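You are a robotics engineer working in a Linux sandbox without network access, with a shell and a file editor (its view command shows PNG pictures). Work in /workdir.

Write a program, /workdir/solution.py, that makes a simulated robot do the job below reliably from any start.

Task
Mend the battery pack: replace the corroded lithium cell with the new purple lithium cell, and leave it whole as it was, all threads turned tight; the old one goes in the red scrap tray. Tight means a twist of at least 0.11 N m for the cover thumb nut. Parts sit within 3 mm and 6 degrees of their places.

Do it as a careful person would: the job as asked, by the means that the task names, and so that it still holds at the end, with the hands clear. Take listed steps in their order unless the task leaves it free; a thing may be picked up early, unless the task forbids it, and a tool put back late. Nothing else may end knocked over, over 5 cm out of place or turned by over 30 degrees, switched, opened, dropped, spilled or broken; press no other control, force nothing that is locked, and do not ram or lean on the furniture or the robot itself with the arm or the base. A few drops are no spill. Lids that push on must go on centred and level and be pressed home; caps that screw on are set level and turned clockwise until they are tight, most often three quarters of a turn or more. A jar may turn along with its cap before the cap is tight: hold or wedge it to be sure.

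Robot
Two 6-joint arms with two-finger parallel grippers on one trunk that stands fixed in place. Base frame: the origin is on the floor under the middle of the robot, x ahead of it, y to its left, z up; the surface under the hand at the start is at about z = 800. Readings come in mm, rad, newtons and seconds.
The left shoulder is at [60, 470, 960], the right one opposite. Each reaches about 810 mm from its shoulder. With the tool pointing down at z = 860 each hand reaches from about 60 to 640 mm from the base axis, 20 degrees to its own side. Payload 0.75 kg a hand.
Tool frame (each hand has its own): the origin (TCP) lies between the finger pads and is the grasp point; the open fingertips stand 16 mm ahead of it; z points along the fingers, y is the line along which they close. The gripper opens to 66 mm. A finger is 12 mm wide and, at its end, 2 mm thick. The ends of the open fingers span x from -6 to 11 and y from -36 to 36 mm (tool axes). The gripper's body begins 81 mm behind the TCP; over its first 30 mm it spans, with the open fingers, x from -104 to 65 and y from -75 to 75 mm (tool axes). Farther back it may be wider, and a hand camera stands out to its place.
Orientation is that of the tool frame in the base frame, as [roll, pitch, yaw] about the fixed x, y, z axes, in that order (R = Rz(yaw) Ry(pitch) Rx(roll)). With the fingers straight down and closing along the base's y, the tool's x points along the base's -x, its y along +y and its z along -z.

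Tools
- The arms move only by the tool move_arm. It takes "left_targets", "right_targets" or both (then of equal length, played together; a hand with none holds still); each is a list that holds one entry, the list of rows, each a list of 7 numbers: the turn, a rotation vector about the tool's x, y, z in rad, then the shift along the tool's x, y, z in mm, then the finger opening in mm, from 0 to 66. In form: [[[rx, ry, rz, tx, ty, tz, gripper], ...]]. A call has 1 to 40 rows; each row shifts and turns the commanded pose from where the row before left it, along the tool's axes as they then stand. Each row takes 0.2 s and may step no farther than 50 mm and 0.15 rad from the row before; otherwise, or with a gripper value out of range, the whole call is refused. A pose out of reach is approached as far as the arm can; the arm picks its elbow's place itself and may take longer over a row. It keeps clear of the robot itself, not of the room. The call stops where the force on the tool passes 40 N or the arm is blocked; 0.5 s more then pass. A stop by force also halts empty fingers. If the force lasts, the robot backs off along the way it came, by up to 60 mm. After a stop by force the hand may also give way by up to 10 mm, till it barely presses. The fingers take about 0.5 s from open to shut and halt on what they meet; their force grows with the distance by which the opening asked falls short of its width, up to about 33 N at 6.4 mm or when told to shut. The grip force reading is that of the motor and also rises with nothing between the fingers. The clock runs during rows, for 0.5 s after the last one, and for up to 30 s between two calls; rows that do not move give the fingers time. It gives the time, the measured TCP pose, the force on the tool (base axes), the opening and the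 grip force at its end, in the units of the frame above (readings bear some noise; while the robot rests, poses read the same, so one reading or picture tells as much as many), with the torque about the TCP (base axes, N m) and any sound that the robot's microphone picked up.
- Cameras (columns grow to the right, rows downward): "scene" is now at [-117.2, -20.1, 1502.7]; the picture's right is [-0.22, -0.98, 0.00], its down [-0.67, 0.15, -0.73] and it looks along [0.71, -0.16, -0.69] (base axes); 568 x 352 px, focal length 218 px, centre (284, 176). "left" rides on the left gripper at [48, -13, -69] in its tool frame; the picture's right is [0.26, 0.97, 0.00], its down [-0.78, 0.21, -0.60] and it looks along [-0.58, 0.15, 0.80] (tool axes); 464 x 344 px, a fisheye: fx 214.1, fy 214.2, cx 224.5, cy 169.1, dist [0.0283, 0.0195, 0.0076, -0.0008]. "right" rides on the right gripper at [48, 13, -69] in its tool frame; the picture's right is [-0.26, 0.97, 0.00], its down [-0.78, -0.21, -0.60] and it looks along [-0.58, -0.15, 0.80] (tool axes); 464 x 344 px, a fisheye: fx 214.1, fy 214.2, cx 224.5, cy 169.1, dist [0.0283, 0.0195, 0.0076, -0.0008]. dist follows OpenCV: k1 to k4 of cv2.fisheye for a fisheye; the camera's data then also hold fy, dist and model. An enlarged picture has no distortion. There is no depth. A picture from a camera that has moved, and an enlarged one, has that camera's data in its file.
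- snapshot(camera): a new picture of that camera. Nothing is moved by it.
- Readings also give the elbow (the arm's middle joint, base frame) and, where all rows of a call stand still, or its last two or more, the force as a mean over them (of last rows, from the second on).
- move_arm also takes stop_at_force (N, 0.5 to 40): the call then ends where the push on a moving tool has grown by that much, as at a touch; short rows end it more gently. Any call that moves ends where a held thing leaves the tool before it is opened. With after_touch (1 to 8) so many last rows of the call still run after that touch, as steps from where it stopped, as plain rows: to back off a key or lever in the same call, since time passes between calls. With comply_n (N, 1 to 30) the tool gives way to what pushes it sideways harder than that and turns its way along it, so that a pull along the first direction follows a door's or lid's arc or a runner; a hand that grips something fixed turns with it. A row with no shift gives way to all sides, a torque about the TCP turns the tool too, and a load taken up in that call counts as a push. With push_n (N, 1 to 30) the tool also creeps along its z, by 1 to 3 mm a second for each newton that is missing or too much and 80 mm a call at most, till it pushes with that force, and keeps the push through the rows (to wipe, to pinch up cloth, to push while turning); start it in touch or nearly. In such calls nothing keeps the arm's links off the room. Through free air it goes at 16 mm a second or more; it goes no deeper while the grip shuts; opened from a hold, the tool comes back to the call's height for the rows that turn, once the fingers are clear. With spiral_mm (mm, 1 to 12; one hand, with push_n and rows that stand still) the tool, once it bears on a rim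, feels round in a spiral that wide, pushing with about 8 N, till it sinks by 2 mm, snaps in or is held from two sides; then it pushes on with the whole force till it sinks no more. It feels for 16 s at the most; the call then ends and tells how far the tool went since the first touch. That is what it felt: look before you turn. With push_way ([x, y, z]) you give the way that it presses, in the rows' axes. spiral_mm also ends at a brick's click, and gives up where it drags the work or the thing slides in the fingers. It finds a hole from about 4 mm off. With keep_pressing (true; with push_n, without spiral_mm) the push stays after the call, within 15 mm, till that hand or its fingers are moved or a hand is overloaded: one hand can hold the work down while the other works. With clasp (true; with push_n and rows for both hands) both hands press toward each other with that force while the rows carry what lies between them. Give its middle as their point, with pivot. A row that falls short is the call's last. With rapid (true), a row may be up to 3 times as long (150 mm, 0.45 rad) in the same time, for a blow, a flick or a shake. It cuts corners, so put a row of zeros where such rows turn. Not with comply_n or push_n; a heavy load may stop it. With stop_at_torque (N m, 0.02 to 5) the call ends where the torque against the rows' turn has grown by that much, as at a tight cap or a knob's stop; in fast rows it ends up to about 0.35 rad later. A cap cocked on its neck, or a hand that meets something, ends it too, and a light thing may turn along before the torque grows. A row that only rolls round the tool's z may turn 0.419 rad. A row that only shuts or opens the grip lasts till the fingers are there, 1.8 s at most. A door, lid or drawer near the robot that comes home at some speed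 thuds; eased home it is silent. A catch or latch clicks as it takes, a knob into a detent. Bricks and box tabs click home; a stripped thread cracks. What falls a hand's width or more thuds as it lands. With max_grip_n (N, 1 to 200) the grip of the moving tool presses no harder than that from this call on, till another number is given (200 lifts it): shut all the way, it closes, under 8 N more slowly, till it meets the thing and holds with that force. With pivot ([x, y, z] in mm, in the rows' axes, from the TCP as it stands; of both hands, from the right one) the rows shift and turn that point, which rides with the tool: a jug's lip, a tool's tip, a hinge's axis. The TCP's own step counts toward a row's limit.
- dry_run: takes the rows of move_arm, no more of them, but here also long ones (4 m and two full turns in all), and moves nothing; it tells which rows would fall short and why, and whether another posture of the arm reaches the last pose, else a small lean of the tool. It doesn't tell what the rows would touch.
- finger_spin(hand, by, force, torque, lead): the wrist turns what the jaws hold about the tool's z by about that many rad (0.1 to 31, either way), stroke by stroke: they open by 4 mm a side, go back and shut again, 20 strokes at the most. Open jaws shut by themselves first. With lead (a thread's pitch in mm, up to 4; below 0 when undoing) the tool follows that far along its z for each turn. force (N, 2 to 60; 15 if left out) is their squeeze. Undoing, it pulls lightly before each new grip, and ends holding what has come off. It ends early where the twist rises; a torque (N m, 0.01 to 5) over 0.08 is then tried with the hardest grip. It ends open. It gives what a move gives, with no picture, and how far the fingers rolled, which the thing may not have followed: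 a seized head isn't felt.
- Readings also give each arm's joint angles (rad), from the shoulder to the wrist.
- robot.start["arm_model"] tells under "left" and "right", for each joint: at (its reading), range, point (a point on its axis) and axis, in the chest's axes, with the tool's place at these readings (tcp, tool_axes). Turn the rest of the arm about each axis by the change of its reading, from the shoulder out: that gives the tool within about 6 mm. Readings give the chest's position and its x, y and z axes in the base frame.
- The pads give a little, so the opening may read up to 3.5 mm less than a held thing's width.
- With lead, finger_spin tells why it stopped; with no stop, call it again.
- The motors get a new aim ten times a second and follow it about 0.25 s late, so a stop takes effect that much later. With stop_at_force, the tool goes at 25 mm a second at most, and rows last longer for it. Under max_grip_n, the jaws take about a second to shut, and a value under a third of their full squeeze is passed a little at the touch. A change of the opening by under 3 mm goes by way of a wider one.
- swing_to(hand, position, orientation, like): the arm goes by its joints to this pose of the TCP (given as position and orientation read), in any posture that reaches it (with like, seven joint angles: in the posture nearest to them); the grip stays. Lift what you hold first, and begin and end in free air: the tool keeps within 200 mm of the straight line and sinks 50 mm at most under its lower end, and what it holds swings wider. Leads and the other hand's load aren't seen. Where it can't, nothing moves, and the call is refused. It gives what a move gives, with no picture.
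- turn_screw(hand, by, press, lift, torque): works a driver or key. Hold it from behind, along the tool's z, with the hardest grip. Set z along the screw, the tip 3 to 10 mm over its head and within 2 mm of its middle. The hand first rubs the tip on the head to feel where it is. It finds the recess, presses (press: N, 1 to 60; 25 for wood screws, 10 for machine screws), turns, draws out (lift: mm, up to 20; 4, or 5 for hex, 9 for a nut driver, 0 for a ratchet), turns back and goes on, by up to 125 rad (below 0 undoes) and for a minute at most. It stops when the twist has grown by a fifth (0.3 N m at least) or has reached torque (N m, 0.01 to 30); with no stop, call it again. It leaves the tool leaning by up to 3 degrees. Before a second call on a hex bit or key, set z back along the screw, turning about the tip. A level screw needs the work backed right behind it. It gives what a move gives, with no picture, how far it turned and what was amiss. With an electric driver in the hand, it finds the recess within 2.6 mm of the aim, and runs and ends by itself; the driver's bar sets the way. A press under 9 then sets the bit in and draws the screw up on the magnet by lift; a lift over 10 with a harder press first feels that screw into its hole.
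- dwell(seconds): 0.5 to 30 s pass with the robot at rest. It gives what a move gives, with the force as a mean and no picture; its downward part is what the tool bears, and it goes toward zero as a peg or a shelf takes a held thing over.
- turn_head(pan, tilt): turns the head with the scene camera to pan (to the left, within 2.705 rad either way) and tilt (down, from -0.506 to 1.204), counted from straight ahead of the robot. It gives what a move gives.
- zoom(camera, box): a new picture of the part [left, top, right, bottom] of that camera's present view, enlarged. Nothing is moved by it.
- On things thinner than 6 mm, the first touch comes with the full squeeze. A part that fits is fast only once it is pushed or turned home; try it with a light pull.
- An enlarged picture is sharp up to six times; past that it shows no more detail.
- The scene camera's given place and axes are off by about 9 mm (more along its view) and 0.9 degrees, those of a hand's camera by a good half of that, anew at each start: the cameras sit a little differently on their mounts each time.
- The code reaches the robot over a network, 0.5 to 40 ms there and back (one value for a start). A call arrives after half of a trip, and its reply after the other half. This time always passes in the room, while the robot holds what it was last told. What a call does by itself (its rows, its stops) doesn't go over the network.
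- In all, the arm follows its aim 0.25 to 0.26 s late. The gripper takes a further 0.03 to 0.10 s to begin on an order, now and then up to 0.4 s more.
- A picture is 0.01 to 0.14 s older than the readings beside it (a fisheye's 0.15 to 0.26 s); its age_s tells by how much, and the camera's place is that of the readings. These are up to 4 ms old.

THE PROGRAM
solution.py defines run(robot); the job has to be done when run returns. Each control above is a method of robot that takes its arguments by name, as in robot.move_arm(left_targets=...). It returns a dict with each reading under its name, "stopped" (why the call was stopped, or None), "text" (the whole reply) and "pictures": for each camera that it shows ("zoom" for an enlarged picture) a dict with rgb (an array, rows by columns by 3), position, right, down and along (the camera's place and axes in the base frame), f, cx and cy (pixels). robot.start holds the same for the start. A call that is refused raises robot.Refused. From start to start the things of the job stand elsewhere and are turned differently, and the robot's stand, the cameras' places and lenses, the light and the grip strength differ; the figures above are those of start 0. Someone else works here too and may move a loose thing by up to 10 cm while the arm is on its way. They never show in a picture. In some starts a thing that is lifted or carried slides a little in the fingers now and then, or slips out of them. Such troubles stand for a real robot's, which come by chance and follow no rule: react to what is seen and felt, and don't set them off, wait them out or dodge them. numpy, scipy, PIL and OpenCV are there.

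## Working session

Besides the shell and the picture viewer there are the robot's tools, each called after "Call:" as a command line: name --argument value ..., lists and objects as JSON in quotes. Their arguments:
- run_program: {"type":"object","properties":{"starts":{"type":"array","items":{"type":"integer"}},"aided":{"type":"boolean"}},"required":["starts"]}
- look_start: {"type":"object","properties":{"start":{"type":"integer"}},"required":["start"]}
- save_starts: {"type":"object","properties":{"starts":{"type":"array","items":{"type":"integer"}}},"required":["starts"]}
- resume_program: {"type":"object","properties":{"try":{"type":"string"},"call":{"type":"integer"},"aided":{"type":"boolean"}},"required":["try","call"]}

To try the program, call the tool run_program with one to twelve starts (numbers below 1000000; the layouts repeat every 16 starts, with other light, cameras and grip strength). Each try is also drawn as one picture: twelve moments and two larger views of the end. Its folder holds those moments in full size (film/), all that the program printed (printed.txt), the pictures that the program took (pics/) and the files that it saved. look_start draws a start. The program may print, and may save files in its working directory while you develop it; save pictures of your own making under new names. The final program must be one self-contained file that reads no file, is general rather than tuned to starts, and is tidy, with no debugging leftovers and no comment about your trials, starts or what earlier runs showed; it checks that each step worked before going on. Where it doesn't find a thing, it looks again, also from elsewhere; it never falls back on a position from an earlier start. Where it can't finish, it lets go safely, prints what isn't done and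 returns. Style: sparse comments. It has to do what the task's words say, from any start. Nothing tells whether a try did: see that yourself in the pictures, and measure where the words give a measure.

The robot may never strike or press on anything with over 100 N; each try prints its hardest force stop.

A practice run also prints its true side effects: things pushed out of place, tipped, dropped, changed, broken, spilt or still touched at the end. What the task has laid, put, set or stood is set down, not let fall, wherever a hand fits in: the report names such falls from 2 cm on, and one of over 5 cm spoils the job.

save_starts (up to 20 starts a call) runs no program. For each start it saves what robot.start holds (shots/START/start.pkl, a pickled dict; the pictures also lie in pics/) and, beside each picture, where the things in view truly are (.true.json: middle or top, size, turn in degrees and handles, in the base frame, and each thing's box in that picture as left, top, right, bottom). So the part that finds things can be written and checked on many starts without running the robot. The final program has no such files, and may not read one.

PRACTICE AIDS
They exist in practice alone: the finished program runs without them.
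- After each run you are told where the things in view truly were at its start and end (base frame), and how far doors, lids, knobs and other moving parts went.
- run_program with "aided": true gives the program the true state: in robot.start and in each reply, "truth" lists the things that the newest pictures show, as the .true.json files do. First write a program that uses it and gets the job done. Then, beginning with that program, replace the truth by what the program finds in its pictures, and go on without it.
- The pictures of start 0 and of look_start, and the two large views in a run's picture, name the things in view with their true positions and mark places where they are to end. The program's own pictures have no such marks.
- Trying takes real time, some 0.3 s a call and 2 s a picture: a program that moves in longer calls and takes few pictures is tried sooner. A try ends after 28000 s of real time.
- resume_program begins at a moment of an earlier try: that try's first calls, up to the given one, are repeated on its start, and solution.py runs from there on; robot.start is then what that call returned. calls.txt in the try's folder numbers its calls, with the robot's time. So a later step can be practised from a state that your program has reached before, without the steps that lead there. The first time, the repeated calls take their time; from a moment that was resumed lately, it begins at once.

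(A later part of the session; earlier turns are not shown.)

```bash
cd /workdir; ls; wc -l src/*.py devlib.py; cat src/a_core.py src/b_vision.py
```

```text
__pycache__
ba0.py
base.py
build.sh
d1.py
d2.py
d3.py
d4.py
dev.py
devlib.py
fit0.pkl
fit0.py
fit12.pkl
fit14.pkl
fit4.pkl
geo.py
geo2.py
gfit.py
mm.py
mont.py
old
old_vision.py
pics
runs
shots
solution.py
src
start0
t.py
t1.py
t2.py
t3.py
tab.py
tab2.py
x0.pkl
x1.pkl
  130 src/a_core.py
  206 src/b_vision.py
  134 src/c_shapes.py
  258 src/d_arm.py
   51 src/e_bench.py
  306 src/f_shop.py
  386 src/g_job.py
   52 devlib.py
 1523 total
"""Replace the corroded cell of the battery pack."""
import copy
from functools import partial

import cv2
import numpy as np
from scipy.ndimage import map_coordinates, maximum_filter1d
from scipy.spatial.transform import Rotation

UP = np.array([0.0, 0.0, 1.0])
JOINTS = [0, 1, 3, 4, 5, 6]


# ---------------------------------------------------------------- geometry

def rot(vector):
    return cv2.Rodrigues(np.asarray(vector, float))[0]


def rotvec(matrix):
    return Rotation.from_matrix(matrix).as_rotvec()


def yawed(angle):
    return rot([0, 0, angle])


def unit(v):
    return v / (np.linalg.norm(v, axis=-1, keepdims=True) + 1e-12)


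def wrap(angle, period=2 * np.pi):
    return (angle + period / 2) % period - period / 2


def at(xy, z):
    return np.array([xy[0], xy[1], z], float)


def gap(a, b):
    return float(np.hypot(a[0] - b[0], a[1] - b[1]))


def heading(angle):
    return np.array([np.cos(angle), np.sin(angle), 0.0])


def fingers_down(yaw):
    """Tool axes with the fingers straight down; the camera trails behind heading(yaw)."""
    return yawed(yaw) @ np.diag([-1.0, 1.0, -1.0])


class Pose:
    def __init__(self, p=(0, 0, 0), R=None):
        self.p = np.array(p, float)
        self.R = np.eye(3) if R is None else np.array(R, float)

    def __call__(self, points):
        return np.asarray(points, float) @ self.R.T + self.p

    def __mul__(self, other):
        return Pose(self(other.p), self.R @ other.R)

    def inv(self):
        return Pose(-self.p @ self.R, self.R.T)

    def moved(self, shift=(0, 0, 0), turn=(0, 0, 0)):
        return Pose(self.p + shift, rot(turn) @ self.R)

    @property
    def yaw(self):
        return float(np.arctan2(self.R[1, 0], self.R[0, 0]))

    @property
    def tilt(self):
        return float(np.arccos(np.clip(self.R[2, 2], -1, 1)))


class Chain:
    """Kinematics of one arm."""

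    def __init__(self, start, hand):
        model = start['arm_model'][hand]
        chest = Pose(start['chest position'], np.array(start['chest axes']).T)
        self.zero = np.array(model['at'])[JOINTS]
        self.range = np.array(model['range'])[JOINTS]
        self.points = chest(np.array(model['point'])[JOINTS])
        self.axes = unit(np.array(model['axis'])[JOINTS] @ chest.R.T)
        self.tool = chest * Pose(model['tcp'], rot(rotvec(np.array(model['tool_axes']).T)))
        self.shoulder = self.points[1]

    def shifted(self, by):
        chain = copy.copy(self)
        chain.points, chain.tool, chain.shoulder = self.points + by, self.tool.moved(by), self.shoulder + by
        return chain

    def forward(self, q):
        link, axes, points = Pose(), [], []
        for point, axis, angle in zip(self.points, self.axes, q - self.zero):
            axes.append(link.R @ axis)
            points.append(link(point))
            turn = rot(axis * angle)
            link = link * Pose(point - turn @ point, turn)
        tool, axes = link * self.tool, np.array(axes)
        return tool, np.vstack([np.cross(axes, tool.p - np.array(points)).T, axes.T])

    def inverse(self, pose, q):
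        """Joint angles for the pose, followed up from q; None where there are none."""
        for _ in range(40):
            tool, jac = self.forward(q)
            x, y, z = tool.R.T
            twist = np.arctan2(y @ pose.R[:, 0], x @ pose.R[:, 0])
            error = np.r_[(pose.p - tool.p) / 300, np.cross(z, pose.R[:, 2]) + twist * z]
            if np.abs(error).max() < 1e-5:
                return q
            jac[:3] /= 300
            step = np.linalg.solve(jac.T @ jac + 1e-5 * np.eye(6), jac.T @ error)
            q = q + step * min(1.0, 0.3 / np.abs(step[:5]).max(initial=1e-9))
            q[2] = max(q[2], 0.22)
        return None


def solve(residuals, x, spread, soft, rounds=3):
    """Robust Gauss-Newton steps; x is expected within 'spread' of zero."""
    for _ in range(rounds):
        r = residuals(x)
        jac = np.array([residuals(x + 1e-4 * step) - r for step in np.diag(spread)]).T * 1e4
        weighted = jac.T / (soft ** 2 + r ** 2)
        x = x - spread * np.linalg.solve(weighted @ jac + np.eye(len(x)), weighted @ r + x / spread)
    return x


# ---------------------------------------------------------------- pictures

LAYERS = {
    'orange': lambda r, g, b: r - b,
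    'red': lambda r, g, b: r - (g + b) / 2,
    'blue': lambda r, g, b: b - r,
    'purple': lambda r, g, b: (r + b) / 2 - g,
    'dark': lambda r, g, b: -r,
    'brass': lambda r, g, b: 200 * (g - 0.55 * r - 0.45 * b) / (g + 25),
}


def white_of(picture):
    """The bench's colour in a picture that shows much of it."""
    pixels = np.asarray(picture['rgb'], float).reshape(-1, 3)
    low, high = np.percentile(pixels.sum(1), [82, 96])
    return np.median(pixels[(pixels.sum(1) >= low) & (pixels.sum(1) <= high)], axis=0)


class View:
    """A picture, scaled so that the bench reads 200, with its lens and the camera's pose 'eye'."""

    def __init__(self, picture, white=None):
        white = white_of(picture) if white is None else white
        self.rgb = (np.asarray(picture['rgb']) * (200 / white)).astype(np.float32)
        self.focal = np.array([picture['f'], picture.get('fy', picture['f'])], float)
        self.centre = np.array([picture['cx'], picture['cy']], float) - 0.3
        self.dist = picture['dist'] if picture.get('model') == 'fisheye' else None
        axes = np.array([picture[k] for k in ('right', 'down', 'along')], float).T
        self.eye = Pose(picture['position'], rot(rotvec(axes)))
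        self.hidden = np.zeros(self.rgb.shape[:2], np.uint8)
        self.smooth = cv2.GaussianBlur(self.rgb, (0, 0), 0.7)
        self.hsv = np.moveaxis(cv2.cvtColor(self.smooth, cv2.COLOR_RGB2HSV), -1, 0)

    def lens(self, local):
        x, y, z = np.moveaxis(local, -1, 0)
        if self.dist is None:
            scale = 1 / np.maximum(z, 1.0)
        else:
            radius = np.hypot(x, y) + 1e-9
            angle = np.minimum(np.arctan2(radius, z), 1.6)
            scale = angle * np.polyval([*self.dist[::-1], 1], angle ** 2) / radius
        return self.centre + self.focal * np.stack([x * scale, y * scale], -1)

    def pixels(self, points):
        return self.lens((points - self.eye.p) @ self.eye.R)

    def scale(self, point):
        """Pixels a millimetre at this point."""
        return self.focal[0] / np.linalg.norm(point - self.eye.p, axis=-1)

    def inside(self, pixels, margin=1):
        size = np.array(self.rgb.shape[1::-1])
        return ((pixels >= margin) & (pixels <= size - 1 - margin)).all(-1)

    def box(self, points, margin=0):
        size = np.array(self.rgb.shape[1::-1])
        pixels = np.clip(self.pixels(points), 0, size)
        return np.r_[np.maximum(pixels.min(0) - margin, 0), np.minimum(pixels.max(0) + margin, size)].astype(int)

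    def layer(self, name):
        return LAYERS[name.lstrip('-')](*np.moveaxis(self.smooth, -1, 0)) * (-1 if name[0] == '-' else 1)

    def tint(self, low, high, saturation):
        hue, strength, value = self.hsv
        return ((hue - low) % 360 < high - low) & (strength > saturation) & (value > 30)

    def shadow(self, shapes, margin=0):
        """Mask of what these convex shapes (base frame) cover in the picture."""
        mask = np.zeros_like(self.hidden)
        for corners in shapes:
            pixels = np.clip(outline(self, self.eye, corners, 10)[1], -9000, 9000)
            cv2.fillPoly(mask, [np.round(pixels * 4).astype(np.int32)], 1, shift=2)
        return cv2.dilate(mask, np.ones((2 * margin + 1,) * 2, np.uint8))


def sample(image, pixels, order=1):
    return map_coordinates(image, [pixels[..., 1], pixels[..., 0]], order=order, mode='nearest')


def outline(view, eye, corners, spacing=6.0):
    """Points on the outline of a convex shape as seen from 'eye', their pixels and outward normals."""
    local = (corners - eye.p) @ eye.R
    towards = unit(unit(local).mean(0))
    side = unit(np.cross([0, 1, 0.01], towards))
    flat = local @ np.array([side, np.cross(towards, side)]).T / np.maximum(local @ towards, 1e-3)[:, None]
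    first = cv2.convexHull((flat * 1000).astype(np.float32), returnPoints=False).ravel()
    second = np.roll(first, -1)
    seen = view.lens(local)
    lengths = np.clip(np.linalg.norm(seen[second] - seen[first], axis=1), 1e-6, 1500)
    ends = np.cumsum(lengths)
    count = max(16, ends[-1] // spacing)
    marks = np.arange(0.5, count) * ends[-1] / count
    edge = np.searchsorted(ends, marks)
    runs = (local[second] - local[first])[edge]
    mixed = local[second][edge] - runs * ((ends[edge] - marks) / lengths[edge])[:, None]
    pixels = view.lens(mixed)
    along = unit(view.lens(mixed + unit(runs) * 0.1) - pixels)
    return eye(mixed), pixels, np.stack([along[:, 1], -along[:, 0]], -1)


def find_edges(view, layer, pixels, normals, reach, contrast):
    """Along each normal, the place where the layer falls most steeply."""
    steps = np.arange(-reach - 2, reach + 2.01, 0.5)
    values = sample(view.layer(layer), pixels[:, None] + steps[None, :, None] * normals[:, None])
    fall = values[:, :-8] - values[:, 8:]
    best = fall.argmax(1)
    rows = np.arange(len(best))[:, None]
    window = best[:, None] + np.arange(8)
    slope = np.maximum(values[rows, window] - values[rows, window + 1], 0) ** 2
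    shift = (slope * (steps[window] + 0.25)).sum(1) / (slope.sum(1) + 1e-9)
    return pixels + shift[:, None] * normals, fall.max(1) > contrast


class Part:
    """A convex shape whose outline shows in one layer, save where 'screens' hide it."""

    def __init__(self, corners, layer, contrast, screens=(), keep=None, reach=99, spacing=6.0):
        self.corners, self.layer, self.contrast = corners, layer, contrast
        self.screens, self.keep, self.reach, self.spacing = screens, keep, reach, spacing


class Trace:
    """The edges found in a view within 'reach' mm of the outline of a body at this pose."""

    def __init__(self, view, parts, pose, reach, hidden=True):
        self.view, self.expected = view, 0
        rows = []
        for part in parts:
            points, pixels, normals = outline(view, pose.inv() * view.eye, part.corners, part.spacing)
            scale = view.scale(pose(points))
            span = np.clip(min(reach, part.reach) * np.median(scale), 2, 40)
            mask = view.shadow([pose(s) for s in part.screens], 2) | view.hidden * hidden
            found, good = find_edges(view, part.layer, pixels, normals, span, part.contrast)
            due = view.inside(pixels, 2) & (sample(mask, pixels, 0) == 0)
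            if part.keep:
                due &= part.keep(points)
            self.expected += due.sum()
            good &= due & view.inside(found, 2) & (sample(mask, found, 0) == 0)
            rows.append(np.hstack([points, found, normals / np.maximum(scale / 2.5, 1)[:, None]])[good])
        self.points, self.found, self.normals = np.hsplit(np.vstack(rows), [3, 5])

    def misses(self, eye):
        """Distances from the edges, in pixels of at least 0.4 mm, for a camera at 'eye' in the body's frame."""
        return ((self.view.lens((self.points - eye.p) @ eye.R) - self.found) * self.normals).sum(1)


def fit(views, parts, pose, spread, reaches=(7, 3.5, 2, 1.2)):
    """The pose at which the outlines match best, and the share of them that do.

    'spread' is how far off the given pose may be: along its x, y, z and about them."""
    def shifted(x):
        return pose * Pose(x[:3], rot(x[3:]))

    def misses(x):
        back = shifted(x).inv()
        return np.concatenate([t.misses(back * t.view.eye) for t in traces])

    x = np.zeros(6)
    for reach in reaches:
        traces = [Trace(view, parts, shifted(x), reach) for view in views]
        x = solve(misses, x, np.array(spread, float), reach * 0.6)
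    return shifted(x), (np.abs(misses(x)) < 1.5).sum() / max(12, sum(t.expected for t in traces))


def match(view, mask, hull, places, turns):
    """For each place and turn of a shape: the share of the mask just inside its outline less that outside."""
    corners = places[:, None] + np.einsum('nij,kj->nki', turns, hull)
    compass = np.array([heading(a)[:2] for a in np.arange(12) * np.pi / 6])
    rim = np.take_along_axis(corners, (view.pixels(corners) @ compass.T).argmax(1)[..., None], 1)
    run = np.roll(rim, -1, 1) - rim
    marks = view.pixels(rim[:, :, None] + run[:, :, None] * np.array([1, 3, 5])[:, None] / 6)
    along = marks[:, :, 2:] - marks[:, :, :1]
    out = unit(along[..., ::-1] * [1, -1]) * np.maximum(3 * view.scale(places), 1.5)[:, None, None, None]
    inner, outer = marks - out, marks + out
    core = (marks + marks.mean((1, 2), keepdims=True)) / 2
    length = np.linalg.norm(along, axis=-1) * np.ones(3)
    image = np.where(view.hidden, np.nan, cv2.GaussianBlur(mask.astype(np.float32), (0, 0), 1.0))
    gain = 0.7 * sample(image, inner, 0) + 0.3 * sample(image, core, 0) - sample(image, outer, 0)
    weight = length * (view.inside(inner) & view.inside(outer) & np.isfinite(gain))
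    whole = length.sum((1, 2)) + 1e-9
    return (np.nan_to_num(gain) * weight).sum((1, 2)) / np.maximum(weight.sum((1, 2)), 0.5 * whole)


def search(view, mask, hull, pose, radius, swing=0.0, step=4.0):
    """The best match for a shape within 'radius' of this pose and within 'swing' of its yaw."""
    ticks = np.arange(-(radius // step), radius // step + 1) * step
    shifts = np.stack(np.meshgrid(ticks, ticks, [0.0]), -1).reshape(-1, 3)
    centres = view.pixels(pose(hull).mean(0) + shifts)
    size = int(0.5 * np.ptp(hull, axis=0).min() * view.scale(pose.p)) + 2
    filled = sample(cv2.blur((mask | (view.hidden > 0)).astype(np.float32), (size, size)), centres, 0)
    near = sample(cv2.blur(mask.astype(np.float32), (3 * size, 3 * size)), centres, 0)
    shifts = shifts[(filled > 0.25) & (near > 0.05) & view.inside(centres, -size)]
    if not len(shifts):
        return pose, 0.0
    lever = np.linalg.norm(hull[:, :2] if pose.tilt < 0.5 else hull, axis=1).max()
    angles = np.linspace(-swing, swing, 2 * int(np.ceil(swing * lever / step / 1.5)) + 1)
    best, found = -1.0, pose
    for angle in angles:
        turns = np.broadcast_to(yawed(angle) @ pose.R, (len(shifts), 3, 3))
        scores = match(view, mask, hull, pose.p + shifts, turns) - np.linalg.norm(shifts, axis=1) / 4000
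        if scores.max() > best:
            best, found = scores.max(), pose.moved(shifts[scores.argmax()], UP * angle)
    return found, best
```

```bash
cd /workdir; cat src/c_shapes.py src/d_arm.py
```

```text
# ---------------------------------------------------------------- the things, in mm

def block(length, width, low, high):
    return np.array([[x * length / 2, y * width / 2, z] for x in (1, -1) for y in (1, -1) for z in (low, high)])


def rounded_box(length, width, low, high, radius, domed=True):
    corners = []
    for sx, sy in ((1, 1), (-1, 1), (-1, -1), (1, -1)):
        middle = np.array([sx * (length / 2 - radius), sy * (width / 2 - radius), 0])
        for angle in np.linspace(0, np.pi / 2, 4):
            out = heading(angle) * [sx, sy, 0] * radius
            corners.append(middle + out + UP * low)
            for rise in np.linspace(0, np.pi / 2, 5) if domed else [0]:
                corners.append(middle + out * np.cos(rise) + UP * (high - radius * (domed - np.sin(rise))))
    return np.unique(np.round(corners, 4), axis=0)


def drum(x, radius, *heights, sides=32):
    return np.array([heading(a) * radius + [x, 0, z] for a in np.arange(sides) * 2 * np.pi / sides for z in heights])


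def finger(side, opening, length=30):
    y = opening / 2 + 0.1
    tip = [[x, y + t, TIP] for x in (8.39, -1.24) for t in (0, 1.62)]
    back = TIP - length
    root = [[8.39 + 0.2 * length, y, back], [-1.24 - 0.35 * length, y, back],
            [8.39 + 0.2 * length, y + 1.62 + 0.43 * length, back],
            [-1.24 - 0.2 * length, y + 1.62 + 0.43 * length, back]]
    return np.array(tip + root) * [1, side, 1]


def hand_points(opening):
    """Points on the fingers, and on the camera and the gripper's body."""
    fingers = [finger(side, opening, length) for side in (1, -1) for length in (20, 45, 70)]
    camera = np.mgrid[28:73:22, -36:37:18, -85:-49:35].reshape(3, -1).T
    body = np.mgrid[-104:66:21, -75:76:25, -111:-80:30].reshape(3, -1).T
    return np.vstack(fingers), np.vstack([camera, body])


def orange(view):
    return view.tint(20, 41, 0.5)


def brass(view):
    return view.tint(36, 62, 0.35)


def red(view):
    return view.tint(-12, 12, 0.45)


def blue(view):
    return view.tint(205, 240, 0.45)


def purple(view):
    return view.tint(255, 300, 0.22)


def corroded(view):
    return view.tint(10, 32, 0.45) | view.tint(60, 130, 0.08)


def dark(view):
    return (view.hsv[2] < 95) | blue(view) | purple(view) | corroded(view)


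class Kind:
    """What a thing looks like and how it is held. Its frame lies in the middle of its foot.

    'body' is the room it takes, 'hull' the part of it that has the colour, 'tips' the height
    of the fingertips in a grip from above and 'width' what they close on."""

    def __init__(self, body, colour, parts, hull=None, held=None, tips=0.0, width=0.0):
        self.body, self.colour, self.parts, self.tips, self.width = body, colour, parts, tips, width
        self.hull = body if hull is None else hull
        self.held = held or parts
        self.size = np.ptp(body, axis=0)
        self.round = self.size[0] < 20
        self.points = np.mgrid[-0.5:0.5:9j, -0.5:0.5:4j, 0:1:3j].reshape(3, -1).T * self.size


BENCH = 800.0
TIP = 16.0
STUD = 47.0
PITCH = 24.0
CELL_FOOT, COVER_FOOT, BOARD_FOOT, COVER_TOP, STUD_TOP = 6.0, 42.0, 71.0, 89.0, 98.0

SHELL = rounded_box(122, 45.9, 43, COVER_TOP, 2.08)
BASE = rounded_box(121.4, 45.5, 2, 42.5, 1.5)
PLATE = block(108, 32, 1, 2)
CAN = block(27, 17, 2, 15)
STUDS = [drum(x, 3, 42, STUD_TOP + 1, sides=8) for x in (STUD, -STUD)]
NUTS = [drum(x, 10, COVER_TOP, 110, sides=12) for x in (STUD, -STUD)]
CELLS = [drum(x, 10, 42, 72, sides=12) for x in (PITCH, 0, -PITCH)]
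SHELL_PART = Part(SHELL, 'orange', 30, NUTS)
BOARD_PART = Part(PLATE, 'blue', 25, [CAN])
STUD_PART = Part(np.vstack([drum(0, 2, -9, -2.5), drum(0, 1.2, 0)]), 'blue', 25,
                 keep=lambda p: p[:, 2] > -4, spacing=2)

PACK = Kind(block(122, 46, 0, 100), orange,
            [SHELL_PART, Part(BASE, 'dark', 15, [SHELL], lambda p: p[:, 2] < 38, reach=2)],
            block(122, 46, COVER_FOOT, COVER_TOP), [SHELL_PART], tips=58, width=46)
BOARDED = Kind(block(122, 46, 0, STUD_TOP), dark,
               [Part(PLATE + UP * BOARD_FOOT, 'blue', 25, [CAN + UP * BOARD_FOOT] + STUDS),
                Part(BASE, 'dark', 25, [block(110, 34, 70, 75)] + CELLS + STUDS)],
               np.vstack([block(122, 46, 0, 42), block(108, 32, 73, 73)[::2]]))
BARE = Kind(block(122, 46, 0, STUD_TOP), dark, [Part(BASE, 'dark', 25, CELLS + STUDS)], block(122, 46, 0, 42))
COVER = Kind(block(122, 46, 0, 47), orange, [Part(SHELL - UP * COVER_FOOT, 'orange', 30)],
             held=[Part(SHELL - UP * COVER_FOOT, 'orange', 30)]
             + [Part(drum(x, 2.5, 47), '-orange', 25, reach=2, spacing=2) for x in (STUD, -STUD)],
             tips=22, width=46)
BOARD = Kind(block(108, 32, 0, 14), blue, [BOARD_PART], PLATE,
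             [BOARD_PART] + [Part(drum(x, 2.5, 2), '-blue', 20, reach=2, spacing=2) for x in (STUD, -STUD)],
             tips=5, width=16)
NUT = Kind(drum(0, 9, 0, 11, sides=8), brass, [Part(drum(0, 8.9, 0.5, 10.5), 'orange', 25, spacing=4)],
           held=[Part(drum(0, 8.9, 10.5), 'brass', 8, keep=lambda p: p[:, 0] > -2),
                 Part(drum(0, 2.23, 11), '-brass', 8, reach=2, spacing=2)], tips=2, width=17)
CELL = Kind(drum(0, 9, 0, 65, sides=8), purple, [Part(drum(0, 9, 0.3, 64), 'purple', 12, spacing=4)],
            tips=45, width=18)
OLD_CELL = Kind(CELL.body, corroded, [Part(drum(0, 5.3, 65), 'red', 20, spacing=2)], tips=45, width=18)
TRAY = Kind(block(100, 85, 0, 25), red,
            [Part(np.vstack([rounded_box(99.7, 84.7, 23, 24, 8, False), rounded_box(92, 77, 1, 1, 8, False)]), 'red', 25)])


class Thing:
    """A loose thing. While it is 'fitted', it sits at 'seat' in the pack; 'grip' is its pose in a hand."""

    def __init__(self, name, kind, seat=None):
        self.name, self.kind, self.seat = name, kind, seat
        self.pose, self.grip, self.fitted = None, None, seat is not None


# ---------------------------------------------------------------- the arms

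class Failed(Exception):
    """A step did not work; it may on another attempt."""


class Dropped(Failed):
    """What the hand held has left it."""


class Arm:
    """One arm. Poses and joint angles are true ones: the readings with the calibration applied."""

    SLACK = np.array([3, 15, 5, 4, 5, 3]) * 1e-3
    SAG = np.array([0, 42, 24, 0, 0, 0]) * 1e-6
    GIVE = np.array([0, 7.5, 4.3, 0, 0, 0]) * 1e-6
    ROLL = 2.85

    def __init__(self, robot, hand):
        self.robot, self.hand = robot, hand
        self.side = 1 if hand == 'left' else -1
        self.chain = self.model = Chain(robot.start, hand)
        self.offsets, self.trim = np.zeros(6), np.zeros(6)
        self.load, self.calibrated = None, False
        self.take(robot.start)
        self.aim, self.asked = self.reading, 66.0
        self.white = white_of(robot.start['pictures'][hand])
        self.wide = View(robot.start['pictures'][hand])
        self.mount = self.reading.inv() * self.wide.eye

    def take(self, reply):
        def get(name):
            return np.array(reply[f'{self.hand}_{name}'], float)
        self.reading = Pose(get('position'), Rotation.from_euler('xyz', get('orientation')).as_matrix())
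        rough = get('joint angles')[JOINTS]
        fine = self.model.inverse(self.reading, rough)
        self.read = rough if fine is None else fine
        self.opening, self.force, self.torque = float(get('opening')), get('ft_force'), get('wrist_torque')
        self.stopped = reply.get('stopped')
        if self.stopped:
            self.aim = self.reading
        if self.load and self.opening < self.load.kind.width - 5:
            raise Dropped(f'{self.load.name} left the fingers')

    @property
    def q(self):
        return self.read + self.offsets

    @property
    def pose(self):
        return self.chain.forward(self.q)[0]

    def reach(self, pose, roll=None):
        """Joint angles for a pose, or None. With 'roll', the wrist takes that angle instead."""
        if np.linalg.norm(pose([0, 0, -200]) - self.chain.shoulder) > 612:
            return None
        q = self.chain.inverse(pose, self.q)
        if q is None:
            return None
        q[5] = (wrap(q[5] - self.offsets[5]) if roll is None else roll) + self.offsets[5]
        inside = (np.abs(q - self.offsets - self.chain.range.mean(1)) < np.ptp(self.chain.range, axis=1) / 2 - 0.06)
        return q if inside.all() and q[4] > 0.25 else None

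    def joints(self, pose, roll=None):
        q = self.reach(pose, roll)
        if q is None:
            raise Failed('a place is out of reach')
        return q

    def outward(self, place):
        return unit(at(place, 0) - at(self.chain.shoulder, 0))

    def stretch(self, places):
        """How far these places lie beyond the reach of the upright hand."""
        return np.linalg.norm(places[..., :2] - self.chain.shoulder[:2], axis=-1) - 570

    def upright(self, place):
        out = self.outward(place)
        return Pose(place, fingers_down(np.arctan2(out[1], out[0])))

    def facing(self, target, distance):
        """A pose that points at the target from this far, leaning no more than it must."""
        for lean in np.arange(0, 1.1, 0.08):
            pose = self.upright(target) * Pose(R=rot([0, -lean, 0])) * Pose(-UP * distance)
            if self.reach(pose.moved(UP * 15 + self.outward(target) * 8), 0.0) is not None:
                return pose
        raise Failed('a place is too far off to look at')

    def order(self, q, way=0.0, push=0.0):
        """The pose to command so that soft, sticking joints going this way end at q."""
        lever = self.chain.forward(q)[1][2]
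        lead = self.SLACK * way + (self.SAG - self.GIVE * push) * lever
        return self.model.forward(q - self.offsets + self.trim + lead)[0]

    def send(self, rows, **options):
        self.take(self.robot.move_arm(**{self.hand + '_targets': [rows]}, **options))

    def follow(self, orders, **options):
        rows = []
        for order in orders:
            step = self.aim.inv() * order
            turn = rotvec(step.R)
            count = int(max(np.linalg.norm(step.p) / 45, np.linalg.norm(turn) / 0.145)) + 1
            for k in range(count):
                shift = rot(turn * k / count).T @ step.p / count
                rows.append([*map(float, turn / count), *map(float, shift), self.asked])
            self.aim = order
        for first in range(0, len(rows), 40):
            self.send(rows[first:first + 40], **options)
            if self.stopped:
                break

    def line(self, goal, step):
        """Poses and wrist angles on the straight way to these joint angles."""
        start = self.q
        a, b = (self.chain.forward(np.r_[q[:5], 0])[0] for q in (start, goal))
        turn = rotvec(b.R @ a.R.T)
        whole = np.linalg.norm(turn) + abs(goal[5] - start[5])
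        shares = np.linspace(0, 1, int(max(np.linalg.norm(b.p - a.p) / step, whole / 0.13)) + 2)
        rolls = start[5] + (goal[5] - start[5]) * shares
        return [(a.moved((b.p - a.p) * share, turn * share) * Pose(R=yawed(-roll * self.side)), roll)
                for share, roll in zip(shares, rolls)]

    def go(self, line, **options):
        path = [self.q]
        for pose, roll in line:
            nearer = (pose.moved(-self.outward(pose.p) * back) for back in (0, 3, 8, 16, 32, 64))
            q = next((q for q in (self.chain.inverse(p, path[-1]) for p in nearer) if q is not None), path[-1])
            path.append(np.r_[q[:5], roll])
        ways = np.clip(np.diff(path, axis=0) * min(len(line), 6) / 0.004, -1, 1)
        self.follow([self.order(q, way) for q, way in zip(path[1:], ways)], **options)

    def glide(self, goal, step=25.0, **options):
        """Goes in a straight line to a pose or to joint angles."""
        self.go(self.line(self.joints(goal) if isinstance(goal, Pose) else goal, step)[1:], **options)

    def lift(self, by, step=25.0, **options):
        heights = np.linspace(0, by, int(abs(by) / step) + 2)[1:]
        self.go([(self.pose.moved(UP * z), self.q[5]) for z in heights], **options)

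    def swing(self, order):
        angles = Rotation.from_matrix(order.R).as_euler('xyz')
        try:
            reply = self.robot.swing_to(hand=self.hand, position=order.p.tolist(), orientation=angles.tolist(),
                                        like=np.insert(self.read, 2, 0).tolist())
        except self.robot.Refused:
            log('REFUSED swing')  #dev
            self.follow([order])
        else:
            self.aim = order
            self.take(reply)

    def settle(self, goal, tolerance=0.5, tries=6):
        """Comes down on a pose, all joints from one side, till it is met; gives the miss."""
        q = self.joints(goal) if isinstance(goal, Pose) else goal
        goal, jac = self.chain.forward(q)
        back = np.linalg.solve(jac, np.r_[UP * 8, np.zeros(3)])
        back[[0, 3, 5]] = 0.005, -0.012 * np.sign(jac[:2, 0] @ jac[:2, 3]), 0.01
        way = -np.sign(back)
        for attempt in range(tries):
            self.swing(self.order(q + back - way * 0.004, -way))
            self.swing(self.order(q, way))
            miss = goal.p - self.pose.p
            if np.linalg.norm(miss) > 9:
                break
            self.trim += np.clip(q - self.q, -0.02, 0.02) * (0.9 if attempt == 0 else 0.6)
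            if np.hypot(*miss[:2]) < tolerance and abs(miss[2]) < 1 + tolerance:
                break
        return miss

    def press(self, force):
        """Holds the place, bearing down with about this force."""
        self.follow([self.order(self.q, 0.0, force)])

    def roll(self, by, step=0.41, **options):
        """Turns the wrist alone; positive is clockwise seen from above."""
        count = int(abs(by) / step) + 1
        self.aim = self.aim * Pose(R=yawed(by))
        self.send([[0, 0, float(by / count), 0, 0, 0, self.asked]] * count + self.pause(3), **options)

    def pause(self, count):
        return [[0, 0, 0, 0, 0, 0, self.asked]] * count

    def roll_to(self, angle, **options):
        self.roll((self.read[5] - angle) * self.side, **options)

    def jaws(self, opening, **options):
        self.asked = float(opening)
        self.send(self.pause(1), **options)
        return self.opening

    def look(self, points=None, margin=14):
        """A picture from the hand's camera, enlarged round these points if any are given."""
        for _ in range(4):
            before = self.read
            self.send(self.pause(1))
            if np.abs(self.read - before).max() < 0.004:
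                break
        self.wide.eye = self.pose * self.mount
        picture = None
        if points is not None:
            box = self.wide.box(points, margin)
            if (box[2:] - box[:2]).max() < 300:
                picture = self.robot.zoom(camera=self.hand, box=box.tolist())['pictures']['zoom']
        view = View(picture or self.robot.snapshot(camera=self.hand)['pictures'][self.hand], self.white)
        view.read, view.opening = self.read, self.opening
        self.place_view(view)
        return view

    def place_view(self, view):
        view.tool = self.chain.forward(view.read + self.offsets)[0]
        view.eye = view.tool * self.mount
        view.hidden = view.shadow([view.tool(finger(side, view.opening, 70)) for side in (1, -1)], 4)

    def calibrate(self, views, kind, guess):
        """Finds the joints' offsets and the camera's mount from views of one thing; gives its pose.

        The arm is then placed so that it finds the thing where the scene camera does."""
        spread = np.r_[0.02, 0.02, 0.02, 0.06, 0.06, 0.08, [5.0] * 3, [0.01] * 3, 30, 30, 1, 0.2]
        mount, x = self.mount, np.zeros(16)

        def unpack(x):
            return x[:6], mount.moved(x[6:9], x[9:12]), guess.moved(x[12:15], UP * x[15])

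        def misses(x):
            offsets, camera, pose = unpack(x)
            back = pose.inv()
            return np.concatenate([t.misses(back * self.chain.forward(t.view.read + offsets)[0] * camera)
                                   for t in on_thing] + [t.misses(camera) for t in on_fingers])

        for reach in (18, 11, 5, 2.5, 1.3):
            on_thing, on_fingers = [], []
            for view in views:
                pose = unpack(x)[2]
                if reach == 18:
                    pose = search(view, kind.colour(view), kind.hull, pose, 60, 0.3)[0]
                on_thing.append(Trace(view, kind.parts[:1 if reach > 3 else 2], pose, min(reach, 12)))
                tips = [Part(finger(side, view.opening), 'dark', 30, keep=lambda p: p[:, 2] > -8) for side in (1, -1)]
                on_fingers.append(Trace(view, tips, view.tool, reach, hidden=False))
            if reach == 18:
                x = solve(misses, x, spread, 40)
            x = solve(misses, x, spread, reach * 0.55)
            self.offsets, self.mount, pose = unpack(x)
            for view in views:
                self.place_view(view)
        self.last_fit = x, misses(x), on_thing, on_fingers  #dev
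        self.calibrated = all(sum((np.abs(t.misses(eye(t))) < 1.2).sum() for t in traces)
                              > 0.4 * sum(t.expected for t in traces)
                              for traces, eye in ((on_thing, lambda t: pose.inv() * t.view.eye),
                                                  (on_fingers, lambda t: self.mount)))
        if not self.calibrated:
            self.offsets, self.mount = np.zeros(6), mount
            raise Failed('the hand camera did not show what was expected')
        shift = at(guess.p - pose.p, 0)
        self.chain = self.chain.shifted(shift)
        return pose.moved(shift)
```

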